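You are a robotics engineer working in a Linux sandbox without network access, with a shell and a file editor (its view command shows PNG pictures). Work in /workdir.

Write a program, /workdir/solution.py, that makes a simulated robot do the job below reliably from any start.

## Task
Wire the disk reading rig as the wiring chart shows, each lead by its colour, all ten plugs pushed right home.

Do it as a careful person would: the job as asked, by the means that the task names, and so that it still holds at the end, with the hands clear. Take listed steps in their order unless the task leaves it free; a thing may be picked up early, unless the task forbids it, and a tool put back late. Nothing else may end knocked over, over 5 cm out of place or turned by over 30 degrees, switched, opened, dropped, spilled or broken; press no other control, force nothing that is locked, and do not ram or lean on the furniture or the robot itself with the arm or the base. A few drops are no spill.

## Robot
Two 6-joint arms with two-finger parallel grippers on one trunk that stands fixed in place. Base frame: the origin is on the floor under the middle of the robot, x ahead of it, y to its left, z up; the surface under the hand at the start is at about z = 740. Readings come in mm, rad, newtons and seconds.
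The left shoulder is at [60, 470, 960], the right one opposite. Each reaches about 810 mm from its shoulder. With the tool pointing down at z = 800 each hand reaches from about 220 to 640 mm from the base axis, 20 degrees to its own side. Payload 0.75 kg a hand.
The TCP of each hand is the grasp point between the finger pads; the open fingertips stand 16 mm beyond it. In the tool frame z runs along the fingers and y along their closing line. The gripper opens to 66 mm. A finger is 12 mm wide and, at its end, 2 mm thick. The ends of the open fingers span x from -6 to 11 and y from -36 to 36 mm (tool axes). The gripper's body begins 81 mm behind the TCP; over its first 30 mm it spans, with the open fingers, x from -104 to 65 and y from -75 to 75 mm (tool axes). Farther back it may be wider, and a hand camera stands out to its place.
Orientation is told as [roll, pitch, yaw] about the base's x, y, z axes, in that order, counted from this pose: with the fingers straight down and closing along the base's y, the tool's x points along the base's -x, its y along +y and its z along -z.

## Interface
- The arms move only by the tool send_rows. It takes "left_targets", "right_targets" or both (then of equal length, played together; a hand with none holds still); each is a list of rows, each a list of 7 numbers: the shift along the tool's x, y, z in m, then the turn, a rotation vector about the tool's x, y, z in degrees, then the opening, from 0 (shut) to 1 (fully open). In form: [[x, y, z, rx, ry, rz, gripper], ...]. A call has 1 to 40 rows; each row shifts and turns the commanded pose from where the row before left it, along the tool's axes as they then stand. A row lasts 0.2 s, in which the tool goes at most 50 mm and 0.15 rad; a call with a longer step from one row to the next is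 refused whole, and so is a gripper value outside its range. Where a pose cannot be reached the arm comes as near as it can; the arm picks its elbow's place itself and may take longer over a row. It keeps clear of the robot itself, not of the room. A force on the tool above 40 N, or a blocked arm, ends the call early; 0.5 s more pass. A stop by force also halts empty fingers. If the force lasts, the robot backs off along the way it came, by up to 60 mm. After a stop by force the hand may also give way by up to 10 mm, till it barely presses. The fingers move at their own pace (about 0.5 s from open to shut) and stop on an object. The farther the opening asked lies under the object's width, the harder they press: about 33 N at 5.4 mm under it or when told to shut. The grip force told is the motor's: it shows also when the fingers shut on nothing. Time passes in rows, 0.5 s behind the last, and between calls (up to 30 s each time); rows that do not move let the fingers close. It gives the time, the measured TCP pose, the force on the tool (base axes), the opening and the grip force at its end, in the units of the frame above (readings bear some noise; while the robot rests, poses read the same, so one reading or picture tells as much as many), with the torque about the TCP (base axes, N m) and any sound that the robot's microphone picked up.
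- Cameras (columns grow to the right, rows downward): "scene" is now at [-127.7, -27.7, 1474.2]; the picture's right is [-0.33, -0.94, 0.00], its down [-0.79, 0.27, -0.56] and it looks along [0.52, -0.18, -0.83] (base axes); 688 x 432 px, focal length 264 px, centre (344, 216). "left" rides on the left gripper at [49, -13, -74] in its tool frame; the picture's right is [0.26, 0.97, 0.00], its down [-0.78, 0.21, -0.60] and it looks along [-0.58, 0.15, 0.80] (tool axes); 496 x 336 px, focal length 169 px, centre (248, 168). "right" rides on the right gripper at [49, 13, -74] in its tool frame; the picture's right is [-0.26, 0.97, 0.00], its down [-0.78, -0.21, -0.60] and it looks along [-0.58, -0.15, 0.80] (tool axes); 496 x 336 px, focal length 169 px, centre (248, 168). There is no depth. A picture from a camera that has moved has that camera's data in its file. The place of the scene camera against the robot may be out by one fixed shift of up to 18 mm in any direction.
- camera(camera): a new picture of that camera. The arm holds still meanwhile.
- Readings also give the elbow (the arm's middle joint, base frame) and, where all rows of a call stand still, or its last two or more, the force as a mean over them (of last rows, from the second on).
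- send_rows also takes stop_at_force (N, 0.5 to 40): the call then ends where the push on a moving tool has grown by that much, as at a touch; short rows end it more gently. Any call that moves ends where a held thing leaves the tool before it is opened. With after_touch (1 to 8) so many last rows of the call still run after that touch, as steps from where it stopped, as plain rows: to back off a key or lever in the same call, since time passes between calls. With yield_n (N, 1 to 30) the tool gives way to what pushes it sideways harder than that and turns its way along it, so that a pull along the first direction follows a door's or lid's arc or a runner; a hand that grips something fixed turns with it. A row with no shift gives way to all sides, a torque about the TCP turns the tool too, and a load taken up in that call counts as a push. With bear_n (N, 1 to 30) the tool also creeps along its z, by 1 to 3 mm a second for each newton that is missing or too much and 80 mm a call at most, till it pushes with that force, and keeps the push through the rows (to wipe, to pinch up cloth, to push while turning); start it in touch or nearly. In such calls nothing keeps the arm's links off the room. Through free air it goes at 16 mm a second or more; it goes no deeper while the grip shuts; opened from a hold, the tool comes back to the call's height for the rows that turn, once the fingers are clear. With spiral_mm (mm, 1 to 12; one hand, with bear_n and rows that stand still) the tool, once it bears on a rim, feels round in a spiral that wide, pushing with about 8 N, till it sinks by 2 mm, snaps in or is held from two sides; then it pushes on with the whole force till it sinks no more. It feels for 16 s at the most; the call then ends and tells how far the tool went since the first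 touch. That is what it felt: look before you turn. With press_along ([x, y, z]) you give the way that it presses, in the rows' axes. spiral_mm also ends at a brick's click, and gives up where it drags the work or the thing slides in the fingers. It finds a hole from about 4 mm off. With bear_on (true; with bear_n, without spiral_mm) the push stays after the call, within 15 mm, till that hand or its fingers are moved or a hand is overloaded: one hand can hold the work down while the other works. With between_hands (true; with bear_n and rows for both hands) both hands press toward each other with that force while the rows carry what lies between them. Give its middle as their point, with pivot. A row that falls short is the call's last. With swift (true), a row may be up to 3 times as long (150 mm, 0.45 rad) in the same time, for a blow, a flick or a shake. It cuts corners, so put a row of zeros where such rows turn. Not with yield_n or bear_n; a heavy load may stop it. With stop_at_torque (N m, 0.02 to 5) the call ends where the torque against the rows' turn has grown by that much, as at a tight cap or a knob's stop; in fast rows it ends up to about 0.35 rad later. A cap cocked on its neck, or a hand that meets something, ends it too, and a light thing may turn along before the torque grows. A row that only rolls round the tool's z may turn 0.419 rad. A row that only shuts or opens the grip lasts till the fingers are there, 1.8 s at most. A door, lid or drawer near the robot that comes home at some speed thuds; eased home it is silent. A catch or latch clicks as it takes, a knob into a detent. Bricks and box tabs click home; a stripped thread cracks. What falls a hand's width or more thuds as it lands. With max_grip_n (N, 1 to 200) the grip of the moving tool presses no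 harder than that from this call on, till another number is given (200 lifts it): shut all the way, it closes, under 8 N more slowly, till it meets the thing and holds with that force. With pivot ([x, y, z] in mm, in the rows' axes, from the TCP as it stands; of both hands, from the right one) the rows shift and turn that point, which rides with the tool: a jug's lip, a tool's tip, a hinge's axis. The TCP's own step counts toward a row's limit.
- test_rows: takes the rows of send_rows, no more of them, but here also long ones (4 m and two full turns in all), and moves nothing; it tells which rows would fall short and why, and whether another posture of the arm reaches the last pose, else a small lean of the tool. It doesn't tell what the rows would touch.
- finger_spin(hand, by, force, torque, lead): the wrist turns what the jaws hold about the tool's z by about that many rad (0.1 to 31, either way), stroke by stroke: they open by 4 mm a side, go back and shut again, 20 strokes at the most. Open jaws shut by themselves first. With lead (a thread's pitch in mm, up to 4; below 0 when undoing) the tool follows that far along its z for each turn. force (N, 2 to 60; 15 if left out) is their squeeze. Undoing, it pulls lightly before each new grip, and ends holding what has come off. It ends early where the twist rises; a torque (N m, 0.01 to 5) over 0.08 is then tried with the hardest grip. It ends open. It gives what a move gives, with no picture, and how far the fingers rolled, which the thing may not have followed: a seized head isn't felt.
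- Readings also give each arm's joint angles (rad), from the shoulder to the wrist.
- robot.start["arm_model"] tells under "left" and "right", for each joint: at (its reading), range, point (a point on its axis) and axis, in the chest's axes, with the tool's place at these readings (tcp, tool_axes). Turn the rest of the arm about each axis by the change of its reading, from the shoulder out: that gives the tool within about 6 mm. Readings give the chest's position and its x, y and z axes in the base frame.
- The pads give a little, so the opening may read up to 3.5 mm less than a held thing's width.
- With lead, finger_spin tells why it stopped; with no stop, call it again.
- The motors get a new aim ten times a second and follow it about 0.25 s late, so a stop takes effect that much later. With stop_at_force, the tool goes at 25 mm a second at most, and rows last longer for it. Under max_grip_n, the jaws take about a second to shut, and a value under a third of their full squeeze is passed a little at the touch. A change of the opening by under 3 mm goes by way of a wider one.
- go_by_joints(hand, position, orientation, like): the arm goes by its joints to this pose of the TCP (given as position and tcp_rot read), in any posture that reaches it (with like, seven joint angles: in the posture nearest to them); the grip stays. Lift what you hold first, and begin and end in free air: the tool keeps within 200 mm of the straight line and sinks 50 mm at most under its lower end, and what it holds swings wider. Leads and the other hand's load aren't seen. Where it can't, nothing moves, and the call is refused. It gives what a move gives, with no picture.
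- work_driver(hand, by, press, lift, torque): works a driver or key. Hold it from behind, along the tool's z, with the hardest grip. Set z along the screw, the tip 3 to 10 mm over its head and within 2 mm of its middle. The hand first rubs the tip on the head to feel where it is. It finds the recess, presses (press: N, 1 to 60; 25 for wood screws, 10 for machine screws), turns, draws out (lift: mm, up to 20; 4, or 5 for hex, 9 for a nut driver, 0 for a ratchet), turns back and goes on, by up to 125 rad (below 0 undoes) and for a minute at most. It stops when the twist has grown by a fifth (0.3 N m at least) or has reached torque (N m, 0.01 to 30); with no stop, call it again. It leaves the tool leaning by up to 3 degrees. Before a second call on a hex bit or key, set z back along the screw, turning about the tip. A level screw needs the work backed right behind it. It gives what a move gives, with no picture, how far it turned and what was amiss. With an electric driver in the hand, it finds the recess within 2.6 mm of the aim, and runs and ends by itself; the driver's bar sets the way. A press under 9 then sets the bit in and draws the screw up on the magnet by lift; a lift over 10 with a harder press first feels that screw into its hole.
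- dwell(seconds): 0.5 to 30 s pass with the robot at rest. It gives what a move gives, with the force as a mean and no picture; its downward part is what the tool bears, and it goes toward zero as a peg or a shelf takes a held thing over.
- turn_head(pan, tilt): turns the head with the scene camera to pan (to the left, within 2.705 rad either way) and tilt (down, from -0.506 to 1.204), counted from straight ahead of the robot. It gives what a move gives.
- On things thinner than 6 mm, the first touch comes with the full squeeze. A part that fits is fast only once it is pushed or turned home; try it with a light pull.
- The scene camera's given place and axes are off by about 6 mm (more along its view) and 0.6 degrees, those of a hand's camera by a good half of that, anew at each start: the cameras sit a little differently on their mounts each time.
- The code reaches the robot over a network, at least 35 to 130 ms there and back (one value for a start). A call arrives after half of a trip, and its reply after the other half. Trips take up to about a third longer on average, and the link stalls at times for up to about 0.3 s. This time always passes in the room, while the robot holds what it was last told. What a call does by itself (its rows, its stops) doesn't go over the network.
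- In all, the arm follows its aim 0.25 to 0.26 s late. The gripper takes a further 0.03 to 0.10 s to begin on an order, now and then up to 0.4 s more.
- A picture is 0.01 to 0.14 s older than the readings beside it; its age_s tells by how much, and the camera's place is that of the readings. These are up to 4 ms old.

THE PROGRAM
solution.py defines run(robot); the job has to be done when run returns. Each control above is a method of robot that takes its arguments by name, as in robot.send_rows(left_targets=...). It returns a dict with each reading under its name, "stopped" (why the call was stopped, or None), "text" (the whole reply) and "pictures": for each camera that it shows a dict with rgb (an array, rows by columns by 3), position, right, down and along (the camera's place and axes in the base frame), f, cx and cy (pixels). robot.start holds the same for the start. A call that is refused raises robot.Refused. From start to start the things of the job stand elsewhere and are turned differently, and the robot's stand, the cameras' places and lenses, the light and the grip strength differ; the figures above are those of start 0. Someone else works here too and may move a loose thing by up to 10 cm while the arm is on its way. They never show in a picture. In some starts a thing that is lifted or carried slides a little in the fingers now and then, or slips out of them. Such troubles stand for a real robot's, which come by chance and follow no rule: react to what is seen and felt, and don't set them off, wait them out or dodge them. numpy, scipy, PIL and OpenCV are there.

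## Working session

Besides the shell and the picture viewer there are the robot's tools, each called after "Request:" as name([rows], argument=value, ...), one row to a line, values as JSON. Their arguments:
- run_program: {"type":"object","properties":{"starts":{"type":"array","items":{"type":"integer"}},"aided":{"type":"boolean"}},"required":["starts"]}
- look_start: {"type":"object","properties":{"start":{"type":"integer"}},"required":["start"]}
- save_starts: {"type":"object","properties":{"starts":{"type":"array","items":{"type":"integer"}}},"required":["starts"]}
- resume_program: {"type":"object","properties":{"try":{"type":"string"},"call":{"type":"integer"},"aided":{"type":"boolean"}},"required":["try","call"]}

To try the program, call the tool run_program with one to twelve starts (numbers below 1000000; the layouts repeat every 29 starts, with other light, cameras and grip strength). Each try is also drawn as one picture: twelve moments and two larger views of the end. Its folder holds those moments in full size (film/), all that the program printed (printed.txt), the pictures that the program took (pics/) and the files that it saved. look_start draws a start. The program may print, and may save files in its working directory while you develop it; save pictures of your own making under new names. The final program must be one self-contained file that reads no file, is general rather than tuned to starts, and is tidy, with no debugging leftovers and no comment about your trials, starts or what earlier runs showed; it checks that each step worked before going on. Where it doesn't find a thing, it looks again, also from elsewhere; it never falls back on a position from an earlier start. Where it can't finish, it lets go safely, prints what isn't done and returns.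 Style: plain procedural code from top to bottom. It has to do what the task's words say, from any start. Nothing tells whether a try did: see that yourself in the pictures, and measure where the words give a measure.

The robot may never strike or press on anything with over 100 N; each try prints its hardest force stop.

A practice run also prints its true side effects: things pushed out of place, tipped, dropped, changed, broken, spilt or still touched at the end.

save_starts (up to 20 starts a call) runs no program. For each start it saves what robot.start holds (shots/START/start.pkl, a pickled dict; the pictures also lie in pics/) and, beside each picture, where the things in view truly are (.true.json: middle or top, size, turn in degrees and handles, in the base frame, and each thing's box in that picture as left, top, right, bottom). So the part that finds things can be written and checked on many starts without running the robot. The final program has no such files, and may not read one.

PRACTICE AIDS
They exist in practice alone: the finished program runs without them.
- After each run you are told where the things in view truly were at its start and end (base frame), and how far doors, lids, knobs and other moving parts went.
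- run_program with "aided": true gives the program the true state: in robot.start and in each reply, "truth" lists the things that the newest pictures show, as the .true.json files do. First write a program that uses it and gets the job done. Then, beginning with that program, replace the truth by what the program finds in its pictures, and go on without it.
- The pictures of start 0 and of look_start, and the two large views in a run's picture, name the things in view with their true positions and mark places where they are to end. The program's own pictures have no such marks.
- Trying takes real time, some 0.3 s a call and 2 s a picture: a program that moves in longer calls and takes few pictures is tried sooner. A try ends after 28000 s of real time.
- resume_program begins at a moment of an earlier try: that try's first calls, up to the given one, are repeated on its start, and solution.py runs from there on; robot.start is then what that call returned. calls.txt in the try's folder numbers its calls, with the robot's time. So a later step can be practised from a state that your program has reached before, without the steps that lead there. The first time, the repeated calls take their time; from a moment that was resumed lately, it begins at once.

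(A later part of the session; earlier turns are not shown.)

```bash
cd /workdir && wc -l src/*.py && cat mk.sh tr.sh && cat src/h_job.py
```

```text
  115 src/a_geom.py
   71 src/b_finger.py
  196 src/c_rig.py
  228 src/d_plug.py
  194 src/f_arm.py
   79 src/g_setup.py
  635 src/h_job.py
 1518 total
#!/bin/sh
cd /workdir; cat src/*.py $1 lib/trace.py > solution.py; python3 -c "import solution"
#!/bin/bash
# notable lines of traces
for r in "$@"; do echo "== $r"; grep -E 'FAILED|NONE|MOVE|SLID|NOSNAP|REPRESS|pop|thud|left the|out of reach|limit|real ' runs/$r/trace.txt | cut -c1-${W:-150} | awk '{k=$0; sub(/^[^]]*\]/,"",k); if(k!=p)print; p=k}' | head -${N:-25}; done
# ---------------------------------------------------------------- choosing a hand and a hold
# A "spot" is where the fingertips go and a "hold" is the tool's pose, both in a plug's frame.

WIRING = {  # as the chart shows it; from right to left, so that no finished lead hangs over waiting plugs
    "red": ("screen 12 V", "supply 12 V"),
    "black": ("computer 19 V", "supply 19 V"),
    "grey": ("computer VIDEO", "screen VIDEO"),
    "blue": ("dock DATA", "computer FAST"),
    "yellow": ("switch 2", "computer NET"),
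}
LEAD_OF = {socket: colour for colour, sockets in WIRING.items() for socket in sockets}
CARRY_Z = 62.0
# The least depth (mm) and the most skew (degrees) with which a plug may show in a picture and count as home.
LIMITS, LIMITS_ONCE_PRESSED = (-0.7, 2.1), (-1.2, 4.0)
BODY_FRONT, BODY_MIDDLE, BODY_REAR = 11.0, 15.0, 21.0
AWAY = np.array([-0.26, 0, -0.97])  # in the tool's axes: the way on which the fingers sweep no further room
# Boxes as their lowest and highest corners: the devices, the disk in its dock, the monitor and the table.
OBSTACLES = np.array([[(0, y - w / 2, 0), (d, y + w / 2, h)] for y, w, d, h in (v["box"] for v in DEVICES.values())]
                     + [[(40, 125, 0), (80, 221, 130)], [(45, -236, 0), (60, -118, 159)],
                        [(-900, -900, -900), (900, 900, 0)]])
# The hand in the tool's frame: the bracket, the rail, the camera and the fingers' knuckles.
HAND_BOXES = [[(-108, -24, -125), (-50, 24, -81)], [(-40, -75, -111), (30, 75, -81)],
              [(42, -26, -95), (66, 26, -70)], [(-28, -44, -60), (20, 44, -40)]]
HAND_POINTS = np.concatenate([np.stack(np.meshgrid(*np.linspace(low, high, 7).T), -1).reshape(-1, 3)
                              for low, high in HAND_BOXES])


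def home(socket, out=0.0):
    """The pose of a plug in that socket, or so many mm in front of there."""
    return pose((-out, SOCKETS[socket][0], SOCKET_Z))


def apart(one, other):
    return np.linalg.norm((one - other)[:3, 3])


def body_spot(colour, back=BODY_REAR, lift=2.0):
    """The spot so far back from the body's front and so far above its underside."""
    return pose((-back, 0, lift - PLUGS[colour][2] / 2))


def hold_at(spot, tilt):
    return spot @ pose((0, 0, 5.2 * np.sin(np.radians(tilt))), leaning(tilt)) @ pose((0, 0, -16))


def on_cable(hold):
    return np.linalg.norm(apply(hold, (0, 0, 16))) > 2 * BODY_MIDDLE


def clearance(tool):
    points = apply(tool, HAND_POINTS)[:, None]
    return np.linalg.norm(points - np.clip(points, OBSTACLES[:, 0], OBSTACLES[:, 1]), axis=-1).min()


def hanging_cable(colour, y):
    """Points of the arc in which a lead hangs from its socket at y, as far as it is well above the table."""
    middle = np.mean([SOCKETS[socket][0] for socket in WIRING[colour]])
    out = np.linspace(0, 0.72, 15)
    return np.c_[-44 - (150 - abs(y - middle) / 2) * out, middle + (y - middle) * (1 - out ** 2) ** 0.35,
                 SOCKET_Z - 36 * out ** 2]


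def plug_points(plugs, but=None):
    """Points all over these (colour, pose) plugs and their hanging cables, leaving out the plug at the pose but."""
    points = [np.zeros((0, 3))]
    for colour, plug in plugs:
        length, width, height, _, tip = PLUGS[colour]
        if but is None or apart(plug, but) > 11:
            body = [(x, y * width / 2, z * height / 2) for x in np.linspace(-length, 0, 6) for _, y, z in CORNERS[:4]]
            points.append(apply(plug, body + [(x, 0, 3) for x in (tip, -length - 7, -length - 14, -length - 21)]))
            if plug[2, 3] == SOCKET_Z:
                points.append(hanging_cable(colour, plug[1, 3]))
    return np.concatenate(points)


def plugged(sockets):
    return [(LEAD_OF[socket], home(socket)) for socket in sockets]


def on_table(plugs):
    return [(colour, plug) for colour, plug in plugs if plug[2, 3] < SOCKET_Z / 2]


def room_around(colour, plug, points):
    """How far, as seen from above and up to 30 mm, the points stay from a plug."""
    return np.linalg.norm((plug_points([(colour, plug)])[:, None] - points)[..., :2], axis=-1).min(initial=30)


def crowding(tool, opening, points):
    """A cost for how near the points are to the wedge that the open fingers fill."""
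    x, y, z = apply(inverse(tool), points).T
    up = 16 - z
    outside = [-up, x - 5.2 - 0.18 * up, -x - 5.2 - 0.37 * up, abs(y) - opening / 2 - 2 - 0.46 * up]
    room = np.max(outside, axis=0).min(initial=9)
    return ((9 - room) / 3) ** 2 if room > 2.5 else np.inf


def strain(arm, *tools):
    """A cost for how near these poses bring the arm to its full reach, a straight wrist or an obstacle."""
    worst = 0.0
    for tool in tools:
        room = clearance(tool)
        joints = joints_for(arm, tool) if room > 5 else None
        if joints is None or joints[2] < 0.25 or joints[4] < 0.1:
            return np.inf
        parts = [(0.85 - joints[2]) / 0.2, (0.45 - joints[4]) / 0.15, (abs(joints[3]) - 1.4) / 0.5, (16 - room) / 5]
        worst = max(worst, np.sum(np.maximum(parts, 0) ** 2))
    return worst


def strain_on_table(arm, tool):
    return strain(arm, tool, tool @ pose(70 * AWAY))


def can_push(arm, socket, hold, beyond):
    """The fingers must stay off the face, and the soft arm has to aim beyond it to push."""
    fingers = apply(home(socket) @ hold, [(-5.2, 0, 16), (-19, 0, -21)])
    clear = fingers[:, 0].max() < -2 and clearance(home(socket) @ hold) > 3
    return clear and joints_for(arm, home(socket, -beyond) @ hold) is not None


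def strain_at_socket(arm, socket, hold):
    for cost, beyond in ((0, 14), (8, 7)):
        if can_push(arm, socket, hold, beyond):
            return cost + strain(arm, home(socket) @ hold, home(socket, 35) @ hold)
    return np.inf


def cheapest_first(options):
    return sorted([option for option in options if option[0] < np.inf], key=lambda option: option[0])


def ways_in(job, socket):
    """The (cost, arm, tilt) with which a plug can be pushed into this socket."""
    spot = body_spot(LEAD_OF[socket])
    return cheapest_first(
        (strain_at_socket(arm, socket, hold_at(spot, tilt)) + ((tilt - 22) / 15) ** 2 + 0.5 * arm.parked, arm, tilt)
        for arm in job.arms for tilt in range(15, 52, 3))


def body_grips(seen, wary):
    """(cost, spot, opening) on a plug's body. Near other cables, or if wary, the fingertips stay above cable height."""
    options = []
    for back in (BODY_FRONT, BODY_MIDDLE, BODY_REAR):
        for cost, spare in ((2 * wary, 14), (0.7, 8)):
            opening = PLUGS[seen.colour][1] + spare
            clutter = clutter_in(seen, seen.plug, -back - 9, -back + 7, opening / 2 + 3)
            spot = body_spot(seen.colour, back, 4.7 if wary or clutter > 12 else 2)
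            options.append((cost + clutter / 10 + abs(back - BODY_MIDDLE) / 3, spot, opening))
    return options


def cable_grips(seen):
    """(cost, spot, opening) along a plug's cable."""
    down = pose((0, 0, 0.3 - seen.plug[2, 3]))
    return [(2 + k / 3 + clutter_in(seen, link, -9, 7, 11) / 5, inverse(seen.plug) @ link @ down, CABLE + 12)
            for k, link in enumerate(seen.cable)]


def lead_over_mate(seen, others, y):
    """How far y lies from the lead's other loose plug, counted toward this plug's side of it."""
    mates = [plug[1, 3] for colour, plug in on_table(others) if colour == seen.colour and apart(plug, seen.plug) > 11]
    return min([(y - mate) * np.sign(seen.plug[1, 3] - mate) for mate in mates], default=np.inf)


def choose_grip(job, pairs, others, wary):
    """The best (seen plug, socket, arm, hold, opening) for any of the (seen plug, socket) pairs, or None."""
    options = []
    for seen, socket in pairs:
        near, grips = plug_points(others, seen.plug), body_grips(seen, wary)
        detour = apart(home(socket), seen.plug) / 100 + max(0, 60 - lead_over_mate(seen, others, SOCKETS[socket][0])) / 8
        base = detour + cover(seen) / 10
        for cost, arm, tilt in ways_in(job, socket):
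            for extra, spot, opening in grips:
                hold = hold_at(spot, tilt)
                extra += crowding(seen.plug @ hold, opening, near) + wary * max(0, 33 - tilt) / 8
                options.append((base + cost + extra, seen, socket, arm, hold, opening))
    least, best = np.inf, None
    for cost, seen, socket, arm, hold, opening in cheapest_first(options):
        if cost < least:
            cost += strain_on_table(arm, seen.plug @ hold) + strain_at_socket(arm, socket, hold) / 2
        if cost < least:
            least, best = cost, (seen, socket, arm, hold, opening)
    return best


def free_places(job, seen, others):
    """(cost, pose) of places on the table to which a plug could be shifted."""
    colour, plug = seen.colour, seen.plug
    bare = np.maximum(likeness(seen.picture, "wood"), likeness(seen.picture, colour))
    patch = [(x, y, 0) for x in range(-36, 9, 4) for y in range(-18, 19, 2)]
    near = plug_points(others, plug)
    anchors = [home(socket, 45) for socket in WIRING[colour] if socket in job.filled]
    options = []
    for x in (-70, -90, -110, -135, -160):
        for y in plug[1, 3] + np.arange(-195, 196, 15):
            for heading in np.r_[np.radians([0, -20, 20, -45, 45]), turn_vector(plug)[2]]:
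                place = pose((x, y, plug[2, 3]), turn((0, 0, heading)))
                slack = all(apart(place, anchor) < 205 for anchor in anchors)
                if slack and apart(place, plug) > 25 and abs(y) < 330 and lead_over_mate(seen, others, y) > 25:
                    step = difference(place, plug)
                    cost = np.linalg.norm(step[:3]) / 50 + abs(step[5]) + abs(heading)
                    cost += 12 * (1 - seen_at(seen.picture, bare, apply(place, patch), 0.85).mean())
                    options.append((cost + ((30 - room_around(colour, place, near)) / 10) ** 2, place))
    return cheapest_first(options)


def retaking(arm, tilt, seen, place, near):
    """A cost for taking a plug up from a new place, from which its cable may pull it some way back."""
    hold = hold_at(body_spot(seen.colour), tilt)
    sprung = pose(place[:3, 3] + 20 * unit((seen.plug - place)[:3, 3]), seen.plug[:3, :3])
    return (strain_on_table(arm, place @ hold) + min(4, strain(arm, sprung @ hold))
            + crowding(place @ hold, PLUGS[seen.colour][1] + 9, near))


def choose_move(job, seen, sockets, others, by_cable):
    """The best (arm, hold, opening, place) to shift a plug to where it can be taken to one of the sockets, or None."""
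    near, grips = plug_points(others, seen.plug), []
    hanging = plug_points(plugged(job.filled))
    near_now = np.r_[hanging, plug_points(on_table(others), seen.plug)]
    for cost, spot, opening in cable_grips(seen) + ([] if by_cable else body_grips(seen, False)):
        for tilt in range(0, 41, 10):
            hold = hold_at(spot, tilt)
            extra = ((tilt - 18) / 15) ** 2 + crowding(seen.plug @ hold, opening, near_now)
            grips += [(cost + extra + 2 * strain_on_table(arm, seen.plug @ hold), arm, hold, opening)
                      for arm in job.arms if extra < np.inf]
    grips = cheapest_first(grips)
    takers = cheapest_first(way for socket in sockets for way in ways_in(job, socket))[:5:2]
    least, best = 45, None
    for cost, place in free_places(job, seen, others) if grips and takers else []:
        if cost + grips[0][0] > least - 1.5:
            break
        cost += min(extra + retaking(arm, tilt, seen, place, near) for extra, arm, tilt in takers) - takers[0][0]
        step = inverse(seen.plug) @ place
        buckling = max(0, step[0, 3] + 15) / 10 + abs(turn_vector(step)[2])
        for extra, arm, hold, opening in grips:
            extra += cost + buckling * on_cable(hold)
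            if extra < least - 0.5:
                way = [pose(s * (seen.plug - place)[:3, 3]) @ place @ hold for s in (0, 0.3, 0.6) if on_cable(hold)]
                extra += 2 * strain_on_table(arm, place @ hold) + sum(crowding(t, CABLE, hanging) for t in way)
            if extra < least - 0.5:
                least, best = extra, (arm, hold, opening, place)
    return best


# ---------------------------------------------------------------- looking for plugs

def view_from(arm, x, y, z):
    """A picture with the hand at that place, or as near to it as this arm gets."""
    rise(arm, 90)
    arm.opening = FULL_OPENING
    for aside in range(0, 400, 20):
        for tilt in (16, 8, 26, 0, 34):
            tool = pose((x - min(aside, 40), y + aside * SIDE[arm.name], z), leaning(tilt))
            if strain(arm, tool) < 2:
                travel(arm, tool, 180)
                return look(arm)
    return look(arm)


def view(job, x, y, z):
    """A picture from that place by the hand on that side, or by the one at work if it is near enough."""
    side = apply(job.arms[0].rig, (x, y, z))[1]
    for arm in sorted(job.arms, key=lambda a: 160 * a.parked - side * SIDE[a.name]):
        if call_in(job.arms, arm):
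            return view_from(arm, x, y, z)
    raise GiveUp("neither hand's camera finds the devices")


def survey(job, colour, count):
    """That many loose plugs of a lead as seen, from left to right.

    It looks first where the lead was last seen, then all along the table.
    """
    hint = job.hints[colour]
    places = [hint] + sorted([(x, y) for x in (-70, -200) for y in range(-330, 331, 110)],
                             key=lambda place: np.hypot(*np.subtract(place, hint)))
    found, visited = [], []
    while places and len(visited) < 18:
        if sum(quality > (0.46 if len(visited) < 3 else 0.3) for quality, _, _ in found) >= count:
            break
        x, y = places.pop(0)
        if all(np.hypot(x - a, y - b) > 30 for a, b in visited):
            visited.append((x, y))
            picture = view(job, min(x - 40, -105), y, 140)
            for plug, quality in lying_plugs(picture, colour)[:3][::-1]:
                middle = plug @ pose((-BODY_MIDDLE, 0, 0))
                same = [apart(middle, other @ pose((-BODY_MIDDLE, 0, 0))) < 12 for _, other, _ in found]
                if all(quality > old[0] for old, twin in zip(found, same) if twin):
                    found = [old for old, twin in zip(found, same) if not twin] + [(quality, plug, picture)]
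                    places = [middle[:2, 3]] * int(quality <= 0.46) + places
    found = sorted(found, key=lambda entry: -entry[0])[:count]
    return sorted([study(picture, colour, plug) for _, plug, picture in found], key=lambda seen: -seen.plug[1, 3])
< truncated lines 308-312 >
...r, seen.plug) for seen in known]
    for colour, sockets in WIRING.items():
        loose = len(set(sockets) - job.filled)
        if loose and colour != known[0].colour:
            found = [plug for picture in {id(p): p for p in pictures}.values()
                     for plug, quality in lying_plugs(picture, colour)[:loose] if quality > 0.3]
            others += [(colour, plug) for plug in found]
            if found:
                job.hints[colour] = np.mean(found, axis=0)[:2, 3]
    return others


def front_edge(picture, colour, plug):
    """How far ahead of where this pose has it the body's top ends in the picture."""
    _, _, height, radius, _ = PLUGS[colour]
    steps = np.arange(-5.5, 3.6, 0.25)
    top = [[(x - 0.3 * radius, y, height / 2 - 0.3 * radius) for y in np.linspace(-2.5, 2.5, 5)] for x in steps]
    tones = sample(blur(picture["rgb"], 0.6), project(picture, apply(inverse(picture["camera"]) @ plug, top))).mean(1)
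    return peak_offsets(np.linalg.norm(tones[4:] - tones[:-4], axis=1)[None], steps[2:-2])[0][0]


def in_socket(picture, socket):
    """The pose of the right plug as the picture shows it in this socket, or None."""
    play = within(3, 0.7, 0.4, 1, 1.3, 2)
    for out in (1.2, 5, 10):
        plug, in_view, fitting = fit_plug(picture, LEAD_OF[socket], home(socket, out), play, (4, 2.5, 2, 2))
        if in_view * fitting > 0.55:
            seated = pose((0, plug[1, 3], SOCKET_Z), plug[:3, :3])
            return pose((min(front_edge(picture, LEAD_OF[socket], seated), plug[0, 3] + 0.8), 0, 0)) @ seated
    return None


def note_socket(job, socket, plug):
    """Record what a picture shows in a socket. A plug is home while it stays straight and as deep as it has been."""
    job.filled.discard(socket)
    job.home.discard(socket)
    if plug is not None:
        job.filled.add(socket)
        depth, skew = job.limits[socket]
        job.limits[socket] = max(depth, min(plug[0, 3], 0.7) - 1), skew
        if plug[0, 3] > depth and abs(np.degrees(turn_vector(plug)[2])) < skew:
            job.home.add(socket)


def inspect(job, socket):
    """Look into a socket, from the sides too if no plug shows. Gives the plug's pose or None."""
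    for aside in (0, 35, -35):
        plug = in_socket(view(job, -55, SOCKETS[socket][0] + aside, 98), socket)
        if plug is not None:
            break
    note_socket(job, socket, plug)
    if plug is None:
        job.hints[LEAD_OF[socket]] = home(socket, 60)[:2, 3]
    return plug


def follow_up_pops(job):
    """For each plug that was heard to come out, find the socket that has lost it."""
    for arm in job.arms:
        count, arm.heard = arm.heard.count("pop"), ""
        for socket in sorted(job.filled, key=lambda name: apart(home(name), true_pose(arm))):
            if count and inspect(job, socket) is None:
                count -= 1


# ---------------------------------------------------------------- taking and shifting a plug

def tip_error(arm, goal):
    return abs(apply(goal, (0, 0, 16)) - apply(true_pose(arm), (0, 0, 16)))


def reach(arm, goal, speed):
    """Move the tool to the goal. False if something keeps it from there."""
    for _ in range(3):
        if travel(arm, goal, speed) and tip_error(arm, goal).max() < 8:
            return True
        if np.linalg.norm(arm.force) > 15 or arm.width < 1:
            break
    return False


def settle(arm, goal, slack, tries=4):
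    """Bring the fingertips to where the goal pose has them, within the slack (mm along the rig's axes)."""
    for _ in range(tries):
        if np.all(tip_error(arm, goal) < slack):
            return True
        travel(arm, goal, 50)
    return np.all(tip_error(arm, goal) < 2 * np.array(slack))


def holds(arm, thickness):
    return -2.5 < arm.width - thickness < 0.8


def let_go(arm):
    if arm.opening == 0:
        set_opening(arm, max(arm.width, CABLE) + 13)
    rise(arm, true_pose(arm)[2, 3] + 45)


def grip(arm, colour, plug, hold, opening):
    """Come down over a plug, looking on the way, and shut the fingers. Gives its pose in the tool's frame, or None."""
    arm.opening = opening + 8
    if not reach(arm, plug @ hold @ pose(70 * AWAY), 200):
        return None
    for above in (25, 2):
        if not reach(arm, plug @ hold @ pose(above * AWAY), 80):
            return None
        picture, arm.opening = look(arm), opening
        if not on_cable(hold):
            plug, in_view, fitting = fit_plug(picture, colour, plug, within(4, 4, 0.3, 1, 1, 8), (7, 4, 2.5, 2))
            if in_view * fitting < 0.35:
                return None
    if not settle(arm, plug @ hold, (3, 2.5, 1.6) if on_cable(hold) else (2.5, 2, 1)):
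        return None
    lying = inverse(true_pose(arm)) @ plug
    set_opening(arm, 0)
    if on_cable(hold):
        return lying if holds(arm, CABLE) else None
    pitch = turn_vector(hold[:3, :3] @ lying[:3, :3])[1]
    centred = pose(lying[:3, 3] * [1, 0, 1], hold[:3, :3].T @ turn((0, pitch, 0)))
    return centred if holds(arm, PLUGS[colour][1]) else None


def carry(job, arm, colour, held, place):
    """Take the held plug over a place, first drawing it out from under plugs that are in their sockets."""
    plug = true_pose(arm) @ held
    stops = []
    if plug[0, 3] > -60 and room_around(colour, plug, plug_points(plugged(job.filled))) < 30:
        plug = pose((-65 - plug[0, 3], 0, 4)) @ plug
        stops.append(plug)
    stops += [pose((0, 0, CARRY_Z - end[2, 3])) @ end for end in (plug, place)]
    return all(reach(arm, stop @ inverse(held), 100) for stop in stops)


def set_down(job, arm, colour, held, place):
    """Carry a plug to a place on the table, or draw it there if it is held by its cable."""
    if on_cable(inverse(held)):
        there = all(reach(arm, pose((0, 0, 7)) @ tool, 70) for tool in (true_pose(arm), place @ inverse(held)))
    else:
        there = carry(job, arm, colour, held, place)
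    if there:
        reach(arm, pose((0, 0, 0.5)) @ place @ inverse(held), 60)
    job.hints[colour] = (true_pose(arm) @ held)[:2, 3]


def shift_plug(job, seen, sockets, others, by_cable):
    """Lay a plug down where a hand can take it to its socket. False if there is no way to try that."""
    move = choose_move(job, seen, sockets, others, by_cable)
    if move is None or not call_in(job.arms, move[0]):
        return False
    arm, hold, opening, place = move
    held = grip(arm, seen.colour, seen.plug, hold, opening)
    if held is not None:
        set_down(job, arm, seen.colour, held, place)
    let_go(arm)
    return True


# ---------------------------------------------------------------- plugging in

def check_hold(arm, colour, held):
    """Look whether the plug has slid in the fingers. Gives its pose in the tool's frame, or None."""
    picture = look(arm)
    plug, _, fitting = fit_plug(picture, colour, picture["tool"] @ held, within(2, 0.3, 0.8, 1, 1, 0.7))
    fits = [(fitting + 0.08, plug)]
    for slide, pitch in ((0, 0), (0, 0.2), (0, -0.2), (6, 0), (-6, 0)):
        guess = picture["tool"] @ nudge(np.array([0, 0, 12, 0, pitch, 0])) @ pose((0, 0, -12)) @ held
        plug, _, fitting = fit_plug(picture, colour, guess @ pose((slide, 0, 0)), within(3, 0.3, 2, 1, 6, 0.7))
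        fits.append((fitting, plug))
    fitting, plug = max(fits, key=lambda fit: fit[0])
    return inverse(picture["tool"]) @ plug if holds(arm, PLUGS[colour][1]) and fitting > 0.3 else None


def off_socket(arm, held, socket):
    """Where the end of the held plug's tip stands from the mouth of the socket."""
    return apply(inverse(home(socket)) @ true_pose(arm) @ held, (PLUGS[LEAD_OF[socket]][4], 0, 0))


def push(arm, held, rows, **options):
    """Press the held plug along its tip. True if it is heard to snap in."""
    snaps = arm.heard.count("snap")
    if send(arm, [arm.aim] * rows, press_along=held[:3, 0].tolist(), **options):
        arm.aim = pose(arm.rig[:3, 0] * 6) @ arm.read
    return arm.heard.count("snap") > snaps


def plug_in(arm, held, socket):
    """From in front of its socket, push the held plug in till it snaps home.

    It comes up in steps that all go forward, since joints that turn back stick. A push drifts away from
    the arm's own side, so it begins a little toward that side.
    """
    colour = LEAD_OF[socket]
    width, tip = PLUGS[colour][1], PLUGS[colour][4]
    for aside, level, slack in ((0.5, -0.2, 1.2), (0.8, 0.5, 1.6), (1.0, -1.0, 2.5), (0.3, 1.2, 4.0)):
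        for gap in (22, 14, 9, 5, 1.5):
            goal = pose((0, aside * SIDE[arm.name] - 0.2, level)) @ home(socket, tip + gap)
            if not reach(arm, goal @ inverse(held), 50):
                return False
            if gap == 14:
                held = check_hold(arm, colour, held)
                if held is None or not can_push(arm, socket, inverse(held), 2):
                    return False
        if abs(off_socket(arm, held, socket) - (goal - home(socket))[:3, 3])[1:].max() > slack:
            continue
        snapped = push(arm, held, 2, bear_n=15, spiral_mm=4)
        depth, *across = off_socket(arm, held, socket)
        if not snapped and holds(arm, width) and depth > 4 and np.hypot(*across) < 4:
            snapped = push(arm, held, 12, bear_n=13)
        if snapped or not holds(arm, width):
            return snapped
        travel(arm, pose((-35, 0, 0)) @ true_pose(arm), 50)
    return False


def press_home(job, socket):
    """Take hold of a plug that is in its socket but not home, and push it on."""
    colour = LEAD_OF[socket]
    plug, ways = inspect(job, socket), ways_in(job, socket)
    if plug is None or not ways or not call_in(job.arms, ways[0][1]):
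        return
    _, arm, tilt = ways[0]
    held = grip(arm, colour, plug, hold_at(body_spot(colour), tilt), PLUGS[colour][1] + 12)
    if held is not None:
        travel(arm, home(socket, -1) @ inverse(held), 20)
        if not push(arm, held, 12, bear_n=10) and off_socket(arm, held, socket)[0] < PLUGS[colour][4] - 3:
            plug_in(arm, held, socket)
        job.limits[socket] = LIMITS_ONCE_PRESSED
    let_go(arm)
    inspect(job, socket)


def make_room(job, arm, loose, socket):
    """Check that a socket is empty, and shift a plug that it would shut in. True if nothing had to change."""
    picture = view_from(arm, -105, SOCKETS[socket][0], 140)
    note_socket(job, socket, in_socket(picture, socket))
    if socket in job.filled:
        return False
    others = plugs_around(job, [picture], loose) + plugged([socket])
    hanging = plug_points(plugged([socket]))
    for colour, plug in on_table(others):
        tool = plug @ hold_at(body_spot(colour, BODY_MIDDLE), 24)
        shut_in = crowding(tool, PLUGS[colour][1] + 8, hanging) > 4 or room_around(colour, plug, hanging) < 6
        if shut_in and colour != LEAD_OF[socket] and job.shifts[socket] < 2:
            job.shifts[socket] += 1
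            if shift_plug(job, study(picture, colour, plug), set(WIRING[colour]) - job.filled, others, False):
                return False
    return True


def take_to_socket(job, seen, socket, arm, hold, opening):
    """Pick a plug up and plug it in, or else lay it back. True if it ends in the socket."""
    colour, plug = seen.colour, seen.plug
    held = grip(arm, colour, plug, hold, opening)
    if held is None:
        let_go(arm)
        return False
    snapped = carry(job, arm, colour, held, home(socket, PLUGS[colour][4] + 26)) and plug_in(arm, held, socket)
    if not snapped and arm.width > 2 * CABLE:
        reach(arm, pose((-25, 0, 0)) @ true_pose(arm), 50)
        set_down(job, arm, colour, held, pose((min(0, -80 - plug[0, 3]), 0, 0)) @ plug)
    let_go(arm)
    job.limits[socket] = LIMITS
    note_socket(job, socket, in_socket(look(arm), socket))
    if snapped and socket not in job.home:
        inspect(job, socket)
    if not snapped:
        job.home.discard(socket)
    return socket in job.filled


def work_on(job, colour):
    """Take the next step with one lead: press a plug home, plug one in or shift one. False if there is none to take.

    A lead's first plug never goes across its second one. After a miss the grip is warier; after two, or
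    where a cable lies over the plug, the plug is first drawn aside by its own cable.
    """
    for socket in WIRING[colour]:
        if socket in job.filled - job.home:
            press_home(job, socket)
            return True
    sockets = [socket for socket in WIRING[colour] if socket not in job.filled]
    loose = survey(job, colour, len(sockets))
    if not loose:
        return False
    others = plugs_around(job, [seen.picture for seen in loose], loose)
    pairs = [(seen, socket) for seen, socket in zip(loose * 2, sockets)
             if lead_over_mate(seen, others, SOCKETS[socket][0]) > 28]
    misses = job.misses[colour] % 3
    choice = choose_grip(job, pairs, others, misses == 1)
    if choice is None:
        return any(shift_plug(job, seen, [socket], others, False) for seen, socket in pairs)
    seen, socket, arm = choice[:3]
    covered = cover(seen) > 25 or room_around(colour, seen.plug, plug_points(plugged(job.filled))) < 4
    if misses == 2 or (covered and job.shifts[colour] < 2):
        job.misses[colour] += misses == 2
        job.shifts[colour] += 1
        if shift_plug(job, seen, [socket], others, True):
            return True
    if call_in(job.arms, arm) and make_room(job, arm, loose, socket):
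        job.misses[colour] = 0 if take_to_socket(job, *choice) else misses + 1
        job.shifts[colour] = 0
    return True


def wire_leads(job):
    """Work on the first lead that isn't finished, till each is finished or has had its share of steps."""
    steps = dict.fromkeys(WIRING, 10)
    while True:
        follow_up_pops(job)
        due = [colour for colour in WIRING if steps[colour] and not job.home.issuperset(WIRING[colour])]
        if not due:
            return
        steps[due[0]] = steps[due[0]] - 1 if work_on(job, due[0]) else 0


def run(robot):
    job = SimpleNamespace(
        arms=[new_arm(robot, name) for name in HANDS], filled=set(), home=set(),
        limits=dict.fromkeys(LEAD_OF, LIMITS), misses=Counter(), shifts=Counter(),
        hints={colour: (-100, np.mean([SOCKETS[s][0] for s in sockets])) for colour, sockets in WIRING.items()})
    try:
        get_ready(robot, job.arms)
        for _ in range(4):
            wire_leads(job)
            for socket in sorted(LEAD_OF, key=lambda name: -SOCKETS[name][0]):
                inspect(job, socket)
            if len(job.home) == len(LEAD_OF):
                break
    except (GiveUp, robot.Refused) as trouble:
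        print("Cannot go on:", trouble)
    for arm in job.arms:
        if arm.opening == 0:
            let_go(arm)
        withdraw(arm)
    missing = [f"{colour} plug in {socket}" for socket, colour in LEAD_OF.items() if socket not in job.home]
    print("Not done: " + ", ".join(missing) if missing else "All ten plugs are home.")
```

```bash
cd /workdir && cat src/f_arm.py src/g_setup.py
```

```text
# ---------------------------------------------------------------- the arms
# "read" poses are the motors' in the base frame; "true" poses are the tool's in the rig's frame.

DOWN = np.diag([-1.0, 1.0, -1.0])
JOINTS = [0, 1, 3, 4, 5, 6]
FULL_OPENING = 66.0
# How far each joint's aim has to lead it against its friction, going down and going up.
LEADS = np.array([(-3, 3), (-25, 13), (-9, 8), (-3, 3), (-4, 4), (-3, 3)]) / 1000
LOCAL_ERROR = np.r_[1.5, 1.5, 1.5, np.radians([0.6, 0.6, 0.6])]


def leaning(tilt):
    """The tool's axes with the fingers leaning forward by so many degrees."""
    return turn((0, -np.radians(tilt), 0)) @ DOWN


def new_arm(robot, name):
    model = robot.start["arm_model"][name]
    chest = np.array(robot.start["chest position"], float)
    arm = SimpleNamespace(
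        robot=robot, name=name, opening=FULL_OPENING, rig=pose((0, 0, TABLE_Z)), heard="", parked=False,
        zero=np.array(model["at"])[JOINTS], limits=np.array(model["range"])[JOINTS],
        points=np.array(model["point"])[JOINTS] + chest, axes=unit(np.array(model["axis"], float)[JOINTS]),
        tool=pose(model["tcp"] + chest, Rotation.from_matrix(np.array(model["tool_axes"]).T).as_matrix()),
        error=np.zeros(54),
        doubt=np.diag(np.r_[LOCAL_ERROR, 20, 20, 5, 0.003, 0.003, 0.03, 3, 3, 3, 0.04, 0.04, 0.04,
                            np.full(36, 0.012)] ** 2))
    take_reading(arm, robot.start)
    arm.aim, arm.fixed_at = pose(arm.read[:3, 3], DOWN), arm.joints
    arm.mount = inverse(arm.read) @ given_camera(robot.start["pictures"][name])
    return arm


def forward(arm, joints):
    """The read pose at these joint angles, and its Jacobian."""
    frame, axes, points = np.eye(4), [], []
    for axis, point, angle in zip(arm.axes, arm.points, joints - arm.zero):
        axes.append(frame[:3, :3] @ axis)
        points.append(apply(frame, point))
        rotation = turn(axis * angle)
        frame = frame @ pose(point - rotation @ point, rotation)
    tool = frame @ arm.tool
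    return tool, np.r_[np.cross(axes, tool[:3, 3] - points).T, np.transpose(axes)]


def difference(goal, start):
    return np.r_[goal[:3, 3] - start[:3, 3], turn_vector(goal[:3, :3] @ start[:3, :3].T)]


def solve_joints(arm, goal, joints):
    """Joint angles near the given ones for a read pose, or None where it is out of reach."""
    for _ in range(40):
        tool, jacobian = forward(arm, joints)
        step = np.linalg.lstsq(jacobian, difference(goal, tool), rcond=None)[0]
        joints = joints + step * min(1, 0.4 / (abs(step).max() + 1e-12))
        joints[2] = max(joints[2], 0.05)
        if abs(step).max() < 1e-6:
            return joints
    return None


def take_reading(arm, reply):
    axes = Rotation.from_euler("xyz", reply[arm.name + "_tcp_rot"]).as_matrix() @ DOWN
    arm.read = pose(reply[arm.name + "_position"], axes)
    told = np.array(reply[arm.name + "_joint angles"])[JOINTS]
    exact = solve_joints(arm, arm.read, told)
    arm.joints = told if exact is None else exact
    arm.width = reply[arm.name + "_grip_width"]
    arm.force = np.array(reply[arm.name + "_ft_force"], float)
    arm.heard += str(reply.get("heard") or "")


def error_terms(arm, joints):
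    """The matrix that turns an arm's error values into the step from its read pose to its true one.

    They are: a part that fades as the arm moves, the rig's misplacement, an offset that rides with
    the tool, and joint errors that vary with the posture.
    """
    tool, jacobian = forward(arm, joints)
    tool = inverse(arm.rig) @ tool
    misplaced = np.eye(6)
    misplaced[:3, 3:] = np.cross(np.eye(3), tool[:3, 3]).T
    jacobian = np.kron(np.eye(2), arm.rig[:3, :3].T) @ jacobian
    posture = np.r_[1, 2 * (tool[2, :3] - [-0.5, 0, -0.87]), joints[1] - 0.5, joints[3] + 0.5]
    return np.c_[np.eye(6), misplaced, np.kron(np.eye(2), tool[:3, :3]), np.kron(posture, jacobian)]


def true_pose(arm):
    return shifted(inverse(arm.rig) @ arm.read, error_terms(arm, arm.joints) @ arm.error)


def joints_for(arm, goal):
    """The joint readings at which the tool truly stands at the goal, the wrist bent its usual way, or None."""
    wrist = apply(arm.rig @ goal, (0, 0, -200)) - arm.points[1]
    waist = np.arctan2(-SIDE[arm.name] * wrist[1], wrist[0])
    joints = np.array([waist, 0.6, 1.2, 0, 1.3, waist])
    for _ in range(3):
        joints = solve_joints(arm, arm.rig @ shifted(goal, -error_terms(arm, joints) @ arm.error), joints)
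        if joints is None:
            return None
        if joints[4] < 0:
            joints[3:] = joints[3] + np.pi, -joints[4], joints[5] + np.pi
        joints = (joints + np.pi) % (2 * np.pi) - np.pi
    return joints if np.all((joints > arm.limits[:, 0] + 0.05) & (joints < arm.limits[:, 1] - 0.05)) else None


def path(arm, start, goal, speed):
    """Read poses one row apart between two sets of joint angles, at that many mm a second.

    The tool goes straight, and turns as evenly moving joints would turn it.
    """
    way = difference(forward(arm, goal)[0], arm.aim)
    length = max(np.linalg.norm(way[:3]), 300 * np.linalg.norm(way[3:]))
    shares = np.linspace(0, 1, int(max(length / (0.2 * speed), np.linalg.norm(goal - start) / 0.17)) + 2)
    while True:
        aims = [pose(arm.aim[:3, 3] + s * way[:3], forward(arm, start + s * (goal - start))[0][:3, :3]) for s in shares]
        if all(np.linalg.norm(difference(a, b)[3:]) < 0.14 for a, b in zip(aims, aims[1:])):
            return aims[1:]
        shares = np.linspace(0, 1, len(shares) + 1)


def send(arm, aims, **options):
    """Lead the arm's aim through read poses. False if the robot stopped on the way."""
    for first in range(0, len(aims), 40):
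        part = aims[first:first + 40]
        steps = [inverse(before) @ aim for before, aim in zip([arm.aim] + part, part)]
        rows = [[*(step[:3, 3] / 1000).tolist(), *np.degrees(turn_vector(step)).tolist(), arm.opening / FULL_OPENING]
                for step in steps]
        reply = arm.robot.send_rows(**{arm.name + "_targets": rows}, **options)
        take_reading(arm, reply)
        arm.aim = part[-1]
        if reply["stopped"] or "out of reach" in reply["text"]:
            arm.aim = arm.read
            return False
    return True


def drive(arm, joints, speed):
    """Bring the joints to these readings, aiming beyond them by what their friction takes.

    Rows are steps from the robot's aim, which is not told. Where the joints come to rest corrects
    the belief about it.
    """
    start = solve_joints(arm, arm.aim, arm.joints)
    if start is None:
        start, arm.aim = arm.joints, forward(arm, arm.joints)[0]
    moving = abs(joints - arm.joints) > 0.001
    aimed = np.where(moving, joints + np.where(joints < arm.joints, *LEADS.T), start)
    aims = path(arm, start, aimed, speed)
    went = send(arm, aims + aims[-1:])
    if went and np.linalg.norm(arm.force) < 12:
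        short = (joints - arm.joints) * moving
        arm.aim = forward(arm, aimed - short + 0.5 * np.clip(short, -0.015, 0.015))[0]
    return went


def travel(arm, goal, speed=150):
    joints = joints_for(arm, goal)
    return joints is not None and drive(arm, joints, speed)


def set_opening(arm, opening):
    arm.opening = float(opening)
    return send(arm, [arm.aim] * 3)


def take_picture(arm, camera):
    reply = arm.robot.camera(camera=camera)
    arm.heard += str(reply.get("heard") or "")
    return reply["pictures"][camera]


def look(arm):
    """A hand's picture with its camera's true pose. Lettering in it refines the arm's error values."""
    picture = take_picture(arm, arm.name)
    picture["fingers"] = finger_mask(picture, arm.mount, arm.width, 2)
    keep = np.ones(len(arm.error))
    keep[:6] = np.exp(-0.01 - np.linalg.norm(arm.joints - arm.fixed_at) / 0.6)
    arm.error, arm.doubt, arm.fixed_at = arm.error * keep, arm.doubt * np.outer(keep, keep), arm.joints
    arm.doubt[:6, :6] += np.diag(LOCAL_ERROR ** 2 * (1 - keep[:6] ** 2))
    terms = error_terms(arm, arm.joints)
    spread = terms @ arm.doubt @ terms.T
    prior = np.linalg.inv(spread)
    reach = 2 * np.sqrt(np.trace(spread[:3, :3]) + true_pose(arm)[0, 3] ** 2 * np.trace(spread[4:, 4:]))
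    fit = fit_to_faces(picture, true_pose(arm), arm.mount, picture["fingers"], prior, reach)
    if fit:
        gain = arm.doubt @ terms.T @ prior
        arm.error = arm.error + gain @ fit[0]
        arm.doubt = arm.doubt - gain @ (spread - np.linalg.inv(fit[1])) @ gain.T
        arm.doubt = (arm.doubt + arm.doubt.T) / 2
    picture.update(located=bool(fit), tool=true_pose(arm), camera=true_pose(arm) @ arm.mount, width=arm.width)
    return picture


# ---------------------------------------------------------------- getting ready

class GiveUp(Exception):
    """Something that the whole job depends on has failed."""


def park(arm, tilt=60):
    """Take the hand up and out to its own side."""
    goal = pose((400, 330 * SIDE[arm.name], TABLE_Z + 310), leaning(tilt))
    joints = solve_joints(arm, goal, np.array([0.7, -0.3, 2.2, -1.0, 0.7, 1.4]))
    arm.parked = drive(arm, joints, 220) or drive(arm, joints, 120)


def calibrate_camera(arm):
    """Find how the hand's camera truly sits on the tool from the fingers in its pictures."""
    fits = []
    for tilt in (60, 75, 35):
        shots = []
        arm.opening = 50
        park(arm, tilt)
        for opening in (50, 12):
            set_opening(arm, opening)
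            shots.append((take_picture(arm, arm.name), arm.width))
        fits.append(fit_mount(shots, arm.mount))
        if fits[-1][1] > 0.65:
            break
    arm.mount, share = max(fits, key=lambda fit: fit[1])
    return share > 0.4


def locate_rig(robot, arms):
    """Find the row of devices with the scene camera, turning the head where it isn't seen."""
    for pan, tilt in ((0.0, 0.9), (0.4, 0.75), (-0.4, 0.75)):
        robot.turn_head(pan=pan, tilt=tilt)
        rig, match = find_rig(take_picture(arms[0], "scene"))
        if match > 0.55:
            for arm in arms:
                arm.rig = rig
            return True
    return False


def get_ready(robot, arms):
    if not all([calibrate_camera(arm) for arm in arms]):
        raise GiveUp("a hand's camera doesn't show its fingers")
    if not locate_rig(robot, arms):
        raise GiveUp("the row of devices isn't to be seen")


def call_in(arms, arm):
    """Make this the arm at work: the other one parks, and this one gets its bearings on the rig."""
    for other in arms:
        if other is not arm:
            withdraw(other)
    if not arm.parked:
        return True
    arm.parked, arm.opening = False, FULL_OPENING
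    for x, y, z, tilt in ((-110, 190, 150, 30), (-90, 110, 120, 25), (-130, 250, 120, 15)):
        if travel(arm, pose((x, y * SIDE[arm.name], z), leaning(tilt)), 220) and look(arm)["located"]:
            return True
    park(arm)
    return False


def rise(arm, height):
    """Take the hand up to that height, and a little back where it is close to the faces or to its full reach."""
    tool = true_pose(arm)
    up = height - tool[2, 3]
    for back in (np.clip(tool[0, 3] + 75, 0, 20), 30, 60):
        if up < 5 or travel(arm, pose((-back, 0, up)) @ tool, 60 if tool[2, 3] < 80 else 120):
            return


def withdraw(arm):
    if not arm.parked:
        rise(arm, 160)
        park(arm)
```

```bash
cd /workdir && ./mk.sh && cat lib/trace.py && sed -n 305,315p src/h_job.py
```

```text
# ---- development tracing (appended to experiments only)
import pickle as _pk, time as _time, re as _re
np.set_printoptions(suppress=True,precision=1,linewidth=250)
LOG=[];_OUT=open('trace.txt','w');_N=[0];_T=[0.];_D=[0]
def six(T): return np.r_[T[:3,3],np.degrees(turn_vector(T))]
def deg(v): return np.r_[v[:3],np.degrees(v[3:])]
def _s(x):
    if isinstance(x,np.ndarray): return _re.sub(' +',' ',str(six(x) if x.shape==(4,4) else x))
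    if isinstance(x,SimpleNamespace): return x.name[0].upper()
    if isinstance(x,dict): return 'pic%s'%x.get('call')
    if isinstance(x,(list,tuple)): return '' if x and isinstance(x[-1],SimpleNamespace) else '('+', '.join(map(_s,x))+')'
    if isinstance(x,(float,np.floating)): return '%.2f'%x
    return str(x)
def note(*a): print('[%d %.0fs]'%(_N[0],_T[0]),*map(_s,a),file=_OUT,flush=True)
class _Proxy:
    def __init__(s,r): s.r=r;s.start=r.start;s.Refused=r.Refused;s.truth=r.start.get('truth')
    def __getattr__(s,n):
        def call(**k):
            r=getattr(s.r,n)(**k);_N[0]+=1;_T[0]=r.get('time_s',_T[0])
            if n=='camera':
                s.truth=r.get('truth');r['pictures'][k['camera']]['call']=_N[0]
                p=dict(r['pictures'][k['camera']]);p['png']=cv2.imencode('.png',p.pop('rgb'))[1].tobytes();p['truth']=s.truth;LOG.append(('pic',_N[0],k['camera'],p))
            else:
                LOG.append((n,_N[0],k,{a:b for a,b in r.items() if a not in('pictures','truth')}))
                ex=[l.replace('; the commanded pose is now the measured one','').replace('it sank and bears again, or is held from two sides','sank') for l in r['text'].split('\n') if not l.startswith(('time_s','left_','right_','chest','head pan','left joints allow','right joints allow','stops so far'))]
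                if ex: note('  REPLY',' | '.join(ex))
            return r
        return call
_look=look
def look(arm,*a,**k):
    before=true_pose(arm);p=_look(arm,*a,**k)
    LOG.append(('look',_N[0],arm.name,dict(camera=p['camera'],located=p['located'],mount=arm.mount,width=arm.width,read=arm.read,joints=arm.joints,before=before,rig=arm.rig,aim=arm.aim)))
    note('  look' if p['located'] else '  UNLOCATED',arm,true_pose(arm)@pose(axes=DOWN),'jump',deg(difference(true_pose(arm),before)))
    return p
_send=send
def send(arm,aims,**k):
    r=_send(arm,aims,**k);LOG.append(('send',_N[0],arm.name,dict(aim=arm.aim,read=arm.read,joints=arm.joints,aimed=solve_joints(arm,arm.aim,arm.joints),force=arm.force,width=arm.width,true=None if arm.rig is None else true_pose(arm))))
    if np.linalg.norm(arm.force)>14 and not k: note('  FORCE',arm,arm.force)
    return r
def _wrap(name,show):
    if name not in globals(): return
    f=globals()[name]
    def g(*a,**k):
        n=_N[0];pre=true_pose(a[0]) if getattr(a[0],'rig',None) is not None else None
        r=f(*a,**k);t=show(r,pre,*a,**k)
        if t is not None: note(name,*t)
        clean=lambda x:(getattr(x,'name',None) or (set(x.filled) if hasattr(x,'filled') else (x.colour,x.plug,x.picture.get('call')))) if isinstance(x,SimpleNamespace) else x.get('call') if isinstance(x,dict) else [clean(y) for y in x] if isinstance(x,(list,tuple)) else None if isinstance(x,_Proxy) else x
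        LOG.append(('f:'+name,_N[0],n,(clean(a),clean(r))))
        return r
    globals()[name]=g
_wrap('fit_mount',lambda r,p,*a:r)
_wrap('find_rig',lambda r,p,*a:r)
_xy=lambda T:six(T)[[0,1,5]]
_h=lambda h:'tilt %d back %d'%(round(np.degrees(np.arccos(min(1,-h[2,2])))),round(np.linalg.norm(apply(h,(0,0,16))[:2])))
_wrap('lying_plugs',lambda r,p,pic,c,*a:(pic,c,[(_xy(T),q) for T,q in r]) if r else None)
_wrap('survey',lambda r,p,j,c,n:(c,n,[(_xy(x.plug),x.picture,'cover %d'%cover(x),len(x.cable)) for x in r],'' if len(r)==n else 'FAILED') if n else None)
_wrap('choose_grip',lambda r,p,j,*a:('NONE',) if r is None else (r[0].colour,r[2],_h(r[3]),'open %d'%r[4],'lift %.1f'%(apply(r[0].plug@r[3],(5.2,0,16))[2]),_xy(r[0].plug),r[1]))
_wrap('choose_move',lambda r,p,j,x,*a:(x.colour,'MOVE',_xy(x.plug),'NONE') if r is None else (x.colour,'MOVE',_xy(x.plug),r[0],_h(r[1]),_xy(r[3])))
_wrap('travel',lambda r,p,arm,goal,*a:None if r else ('FAILED',arm,goal@pose(axes=DOWN),joints_for(arm,goal)))
_wrap('reach',lambda r,p,arm,goal,*a:None if r else ('FAILED',arm,goal@pose(axes=DOWN),tip_error(arm,goal),arm.force,arm.width))
_wrap('settle',lambda r,p,arm,goal,*a:('' if r else 'FAILED',apply(p,(0,0,16))-apply(goal,(0,0,16)),'->',apply(true_pose(arm),(0,0,16))-apply(goal,(0,0,16))))
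_wrap('grip',lambda r,p,arm,c,plug,hold,*a:(c,'FAILED' if r is None else hold@r,'width',arm.width,_F[0],'q',arm.joints[2:5]))
_wrap('check_hold',lambda r,p,arm,c,held:('FAILED' if r is None else inverse(held)@r,'SLID' if r is not None and apart(r,held)>3 else '',np.array([f[1] for f in _F[5::-1]])*10))
def _ps(r,p,arm,held,*a,**k):
    s=min(LEAD_OF,key=lambda s:apart(home(s),p@held))
    return (s,'from',(inverse(home(s))@p@held@pose((PLUGS[LEAD_OF[s]][4],0,0)))[:3,3],'to',(inverse(home(s))@true_pose(arm)@held)[:3,3],arm.force,arm.width,arm,'' if r else 'NOSNAP')
_wrap('push',_ps)
_wrap('plug_in',lambda r,p,arm,held,s,*a:(s,'OK' if r else 'FAILED'))
_wrap('in_socket',lambda r,p,pic,s:(s,'empty' if r is None else inverse(home(s))@r,_F[0]))
_wrap('set_down',lambda r,p,*a:())
_wrap('press_home',lambda r,p,j,s:('REPRESS',s,s in j.home))
_F=[None];_fp=fit_plug
def fit_plug(*a,**k):
    r=_fp(*a,**k);_F.insert(0,r[1:]);return r
_run=run
def run(robot):
    t=_time.time()
    try: _run(_Proxy(robot))
    finally:
        note('real',round(_time.time()-t),'cpu',round(_time.process_time()))
        _pk.dump((robot.start,LOG),open('log.pkl','wb'))
            if found:
                job.hints[colour] = np.mean(found, axis=0)[:2, 3]
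    return others


def front_edge(picture, colour, plug):
    """How far ahead of where this pose has it the body's top ends in the picture."""
    _, _, height, radius, _ = PLUGS[colour]
    steps = np.arange(-5.5, 3.6, 0.25)
    top = [[(x - 0.3 * radius, y, height / 2 - 0.3 * radius) for y in np.linspace(-2.5, 2.5, 5)] for x in steps]
    tones = sample(blur(picture["rgb"], 0.6), project(picture, apply(inverse(picture["camera"]) @ plug, top))).mean(1)
```

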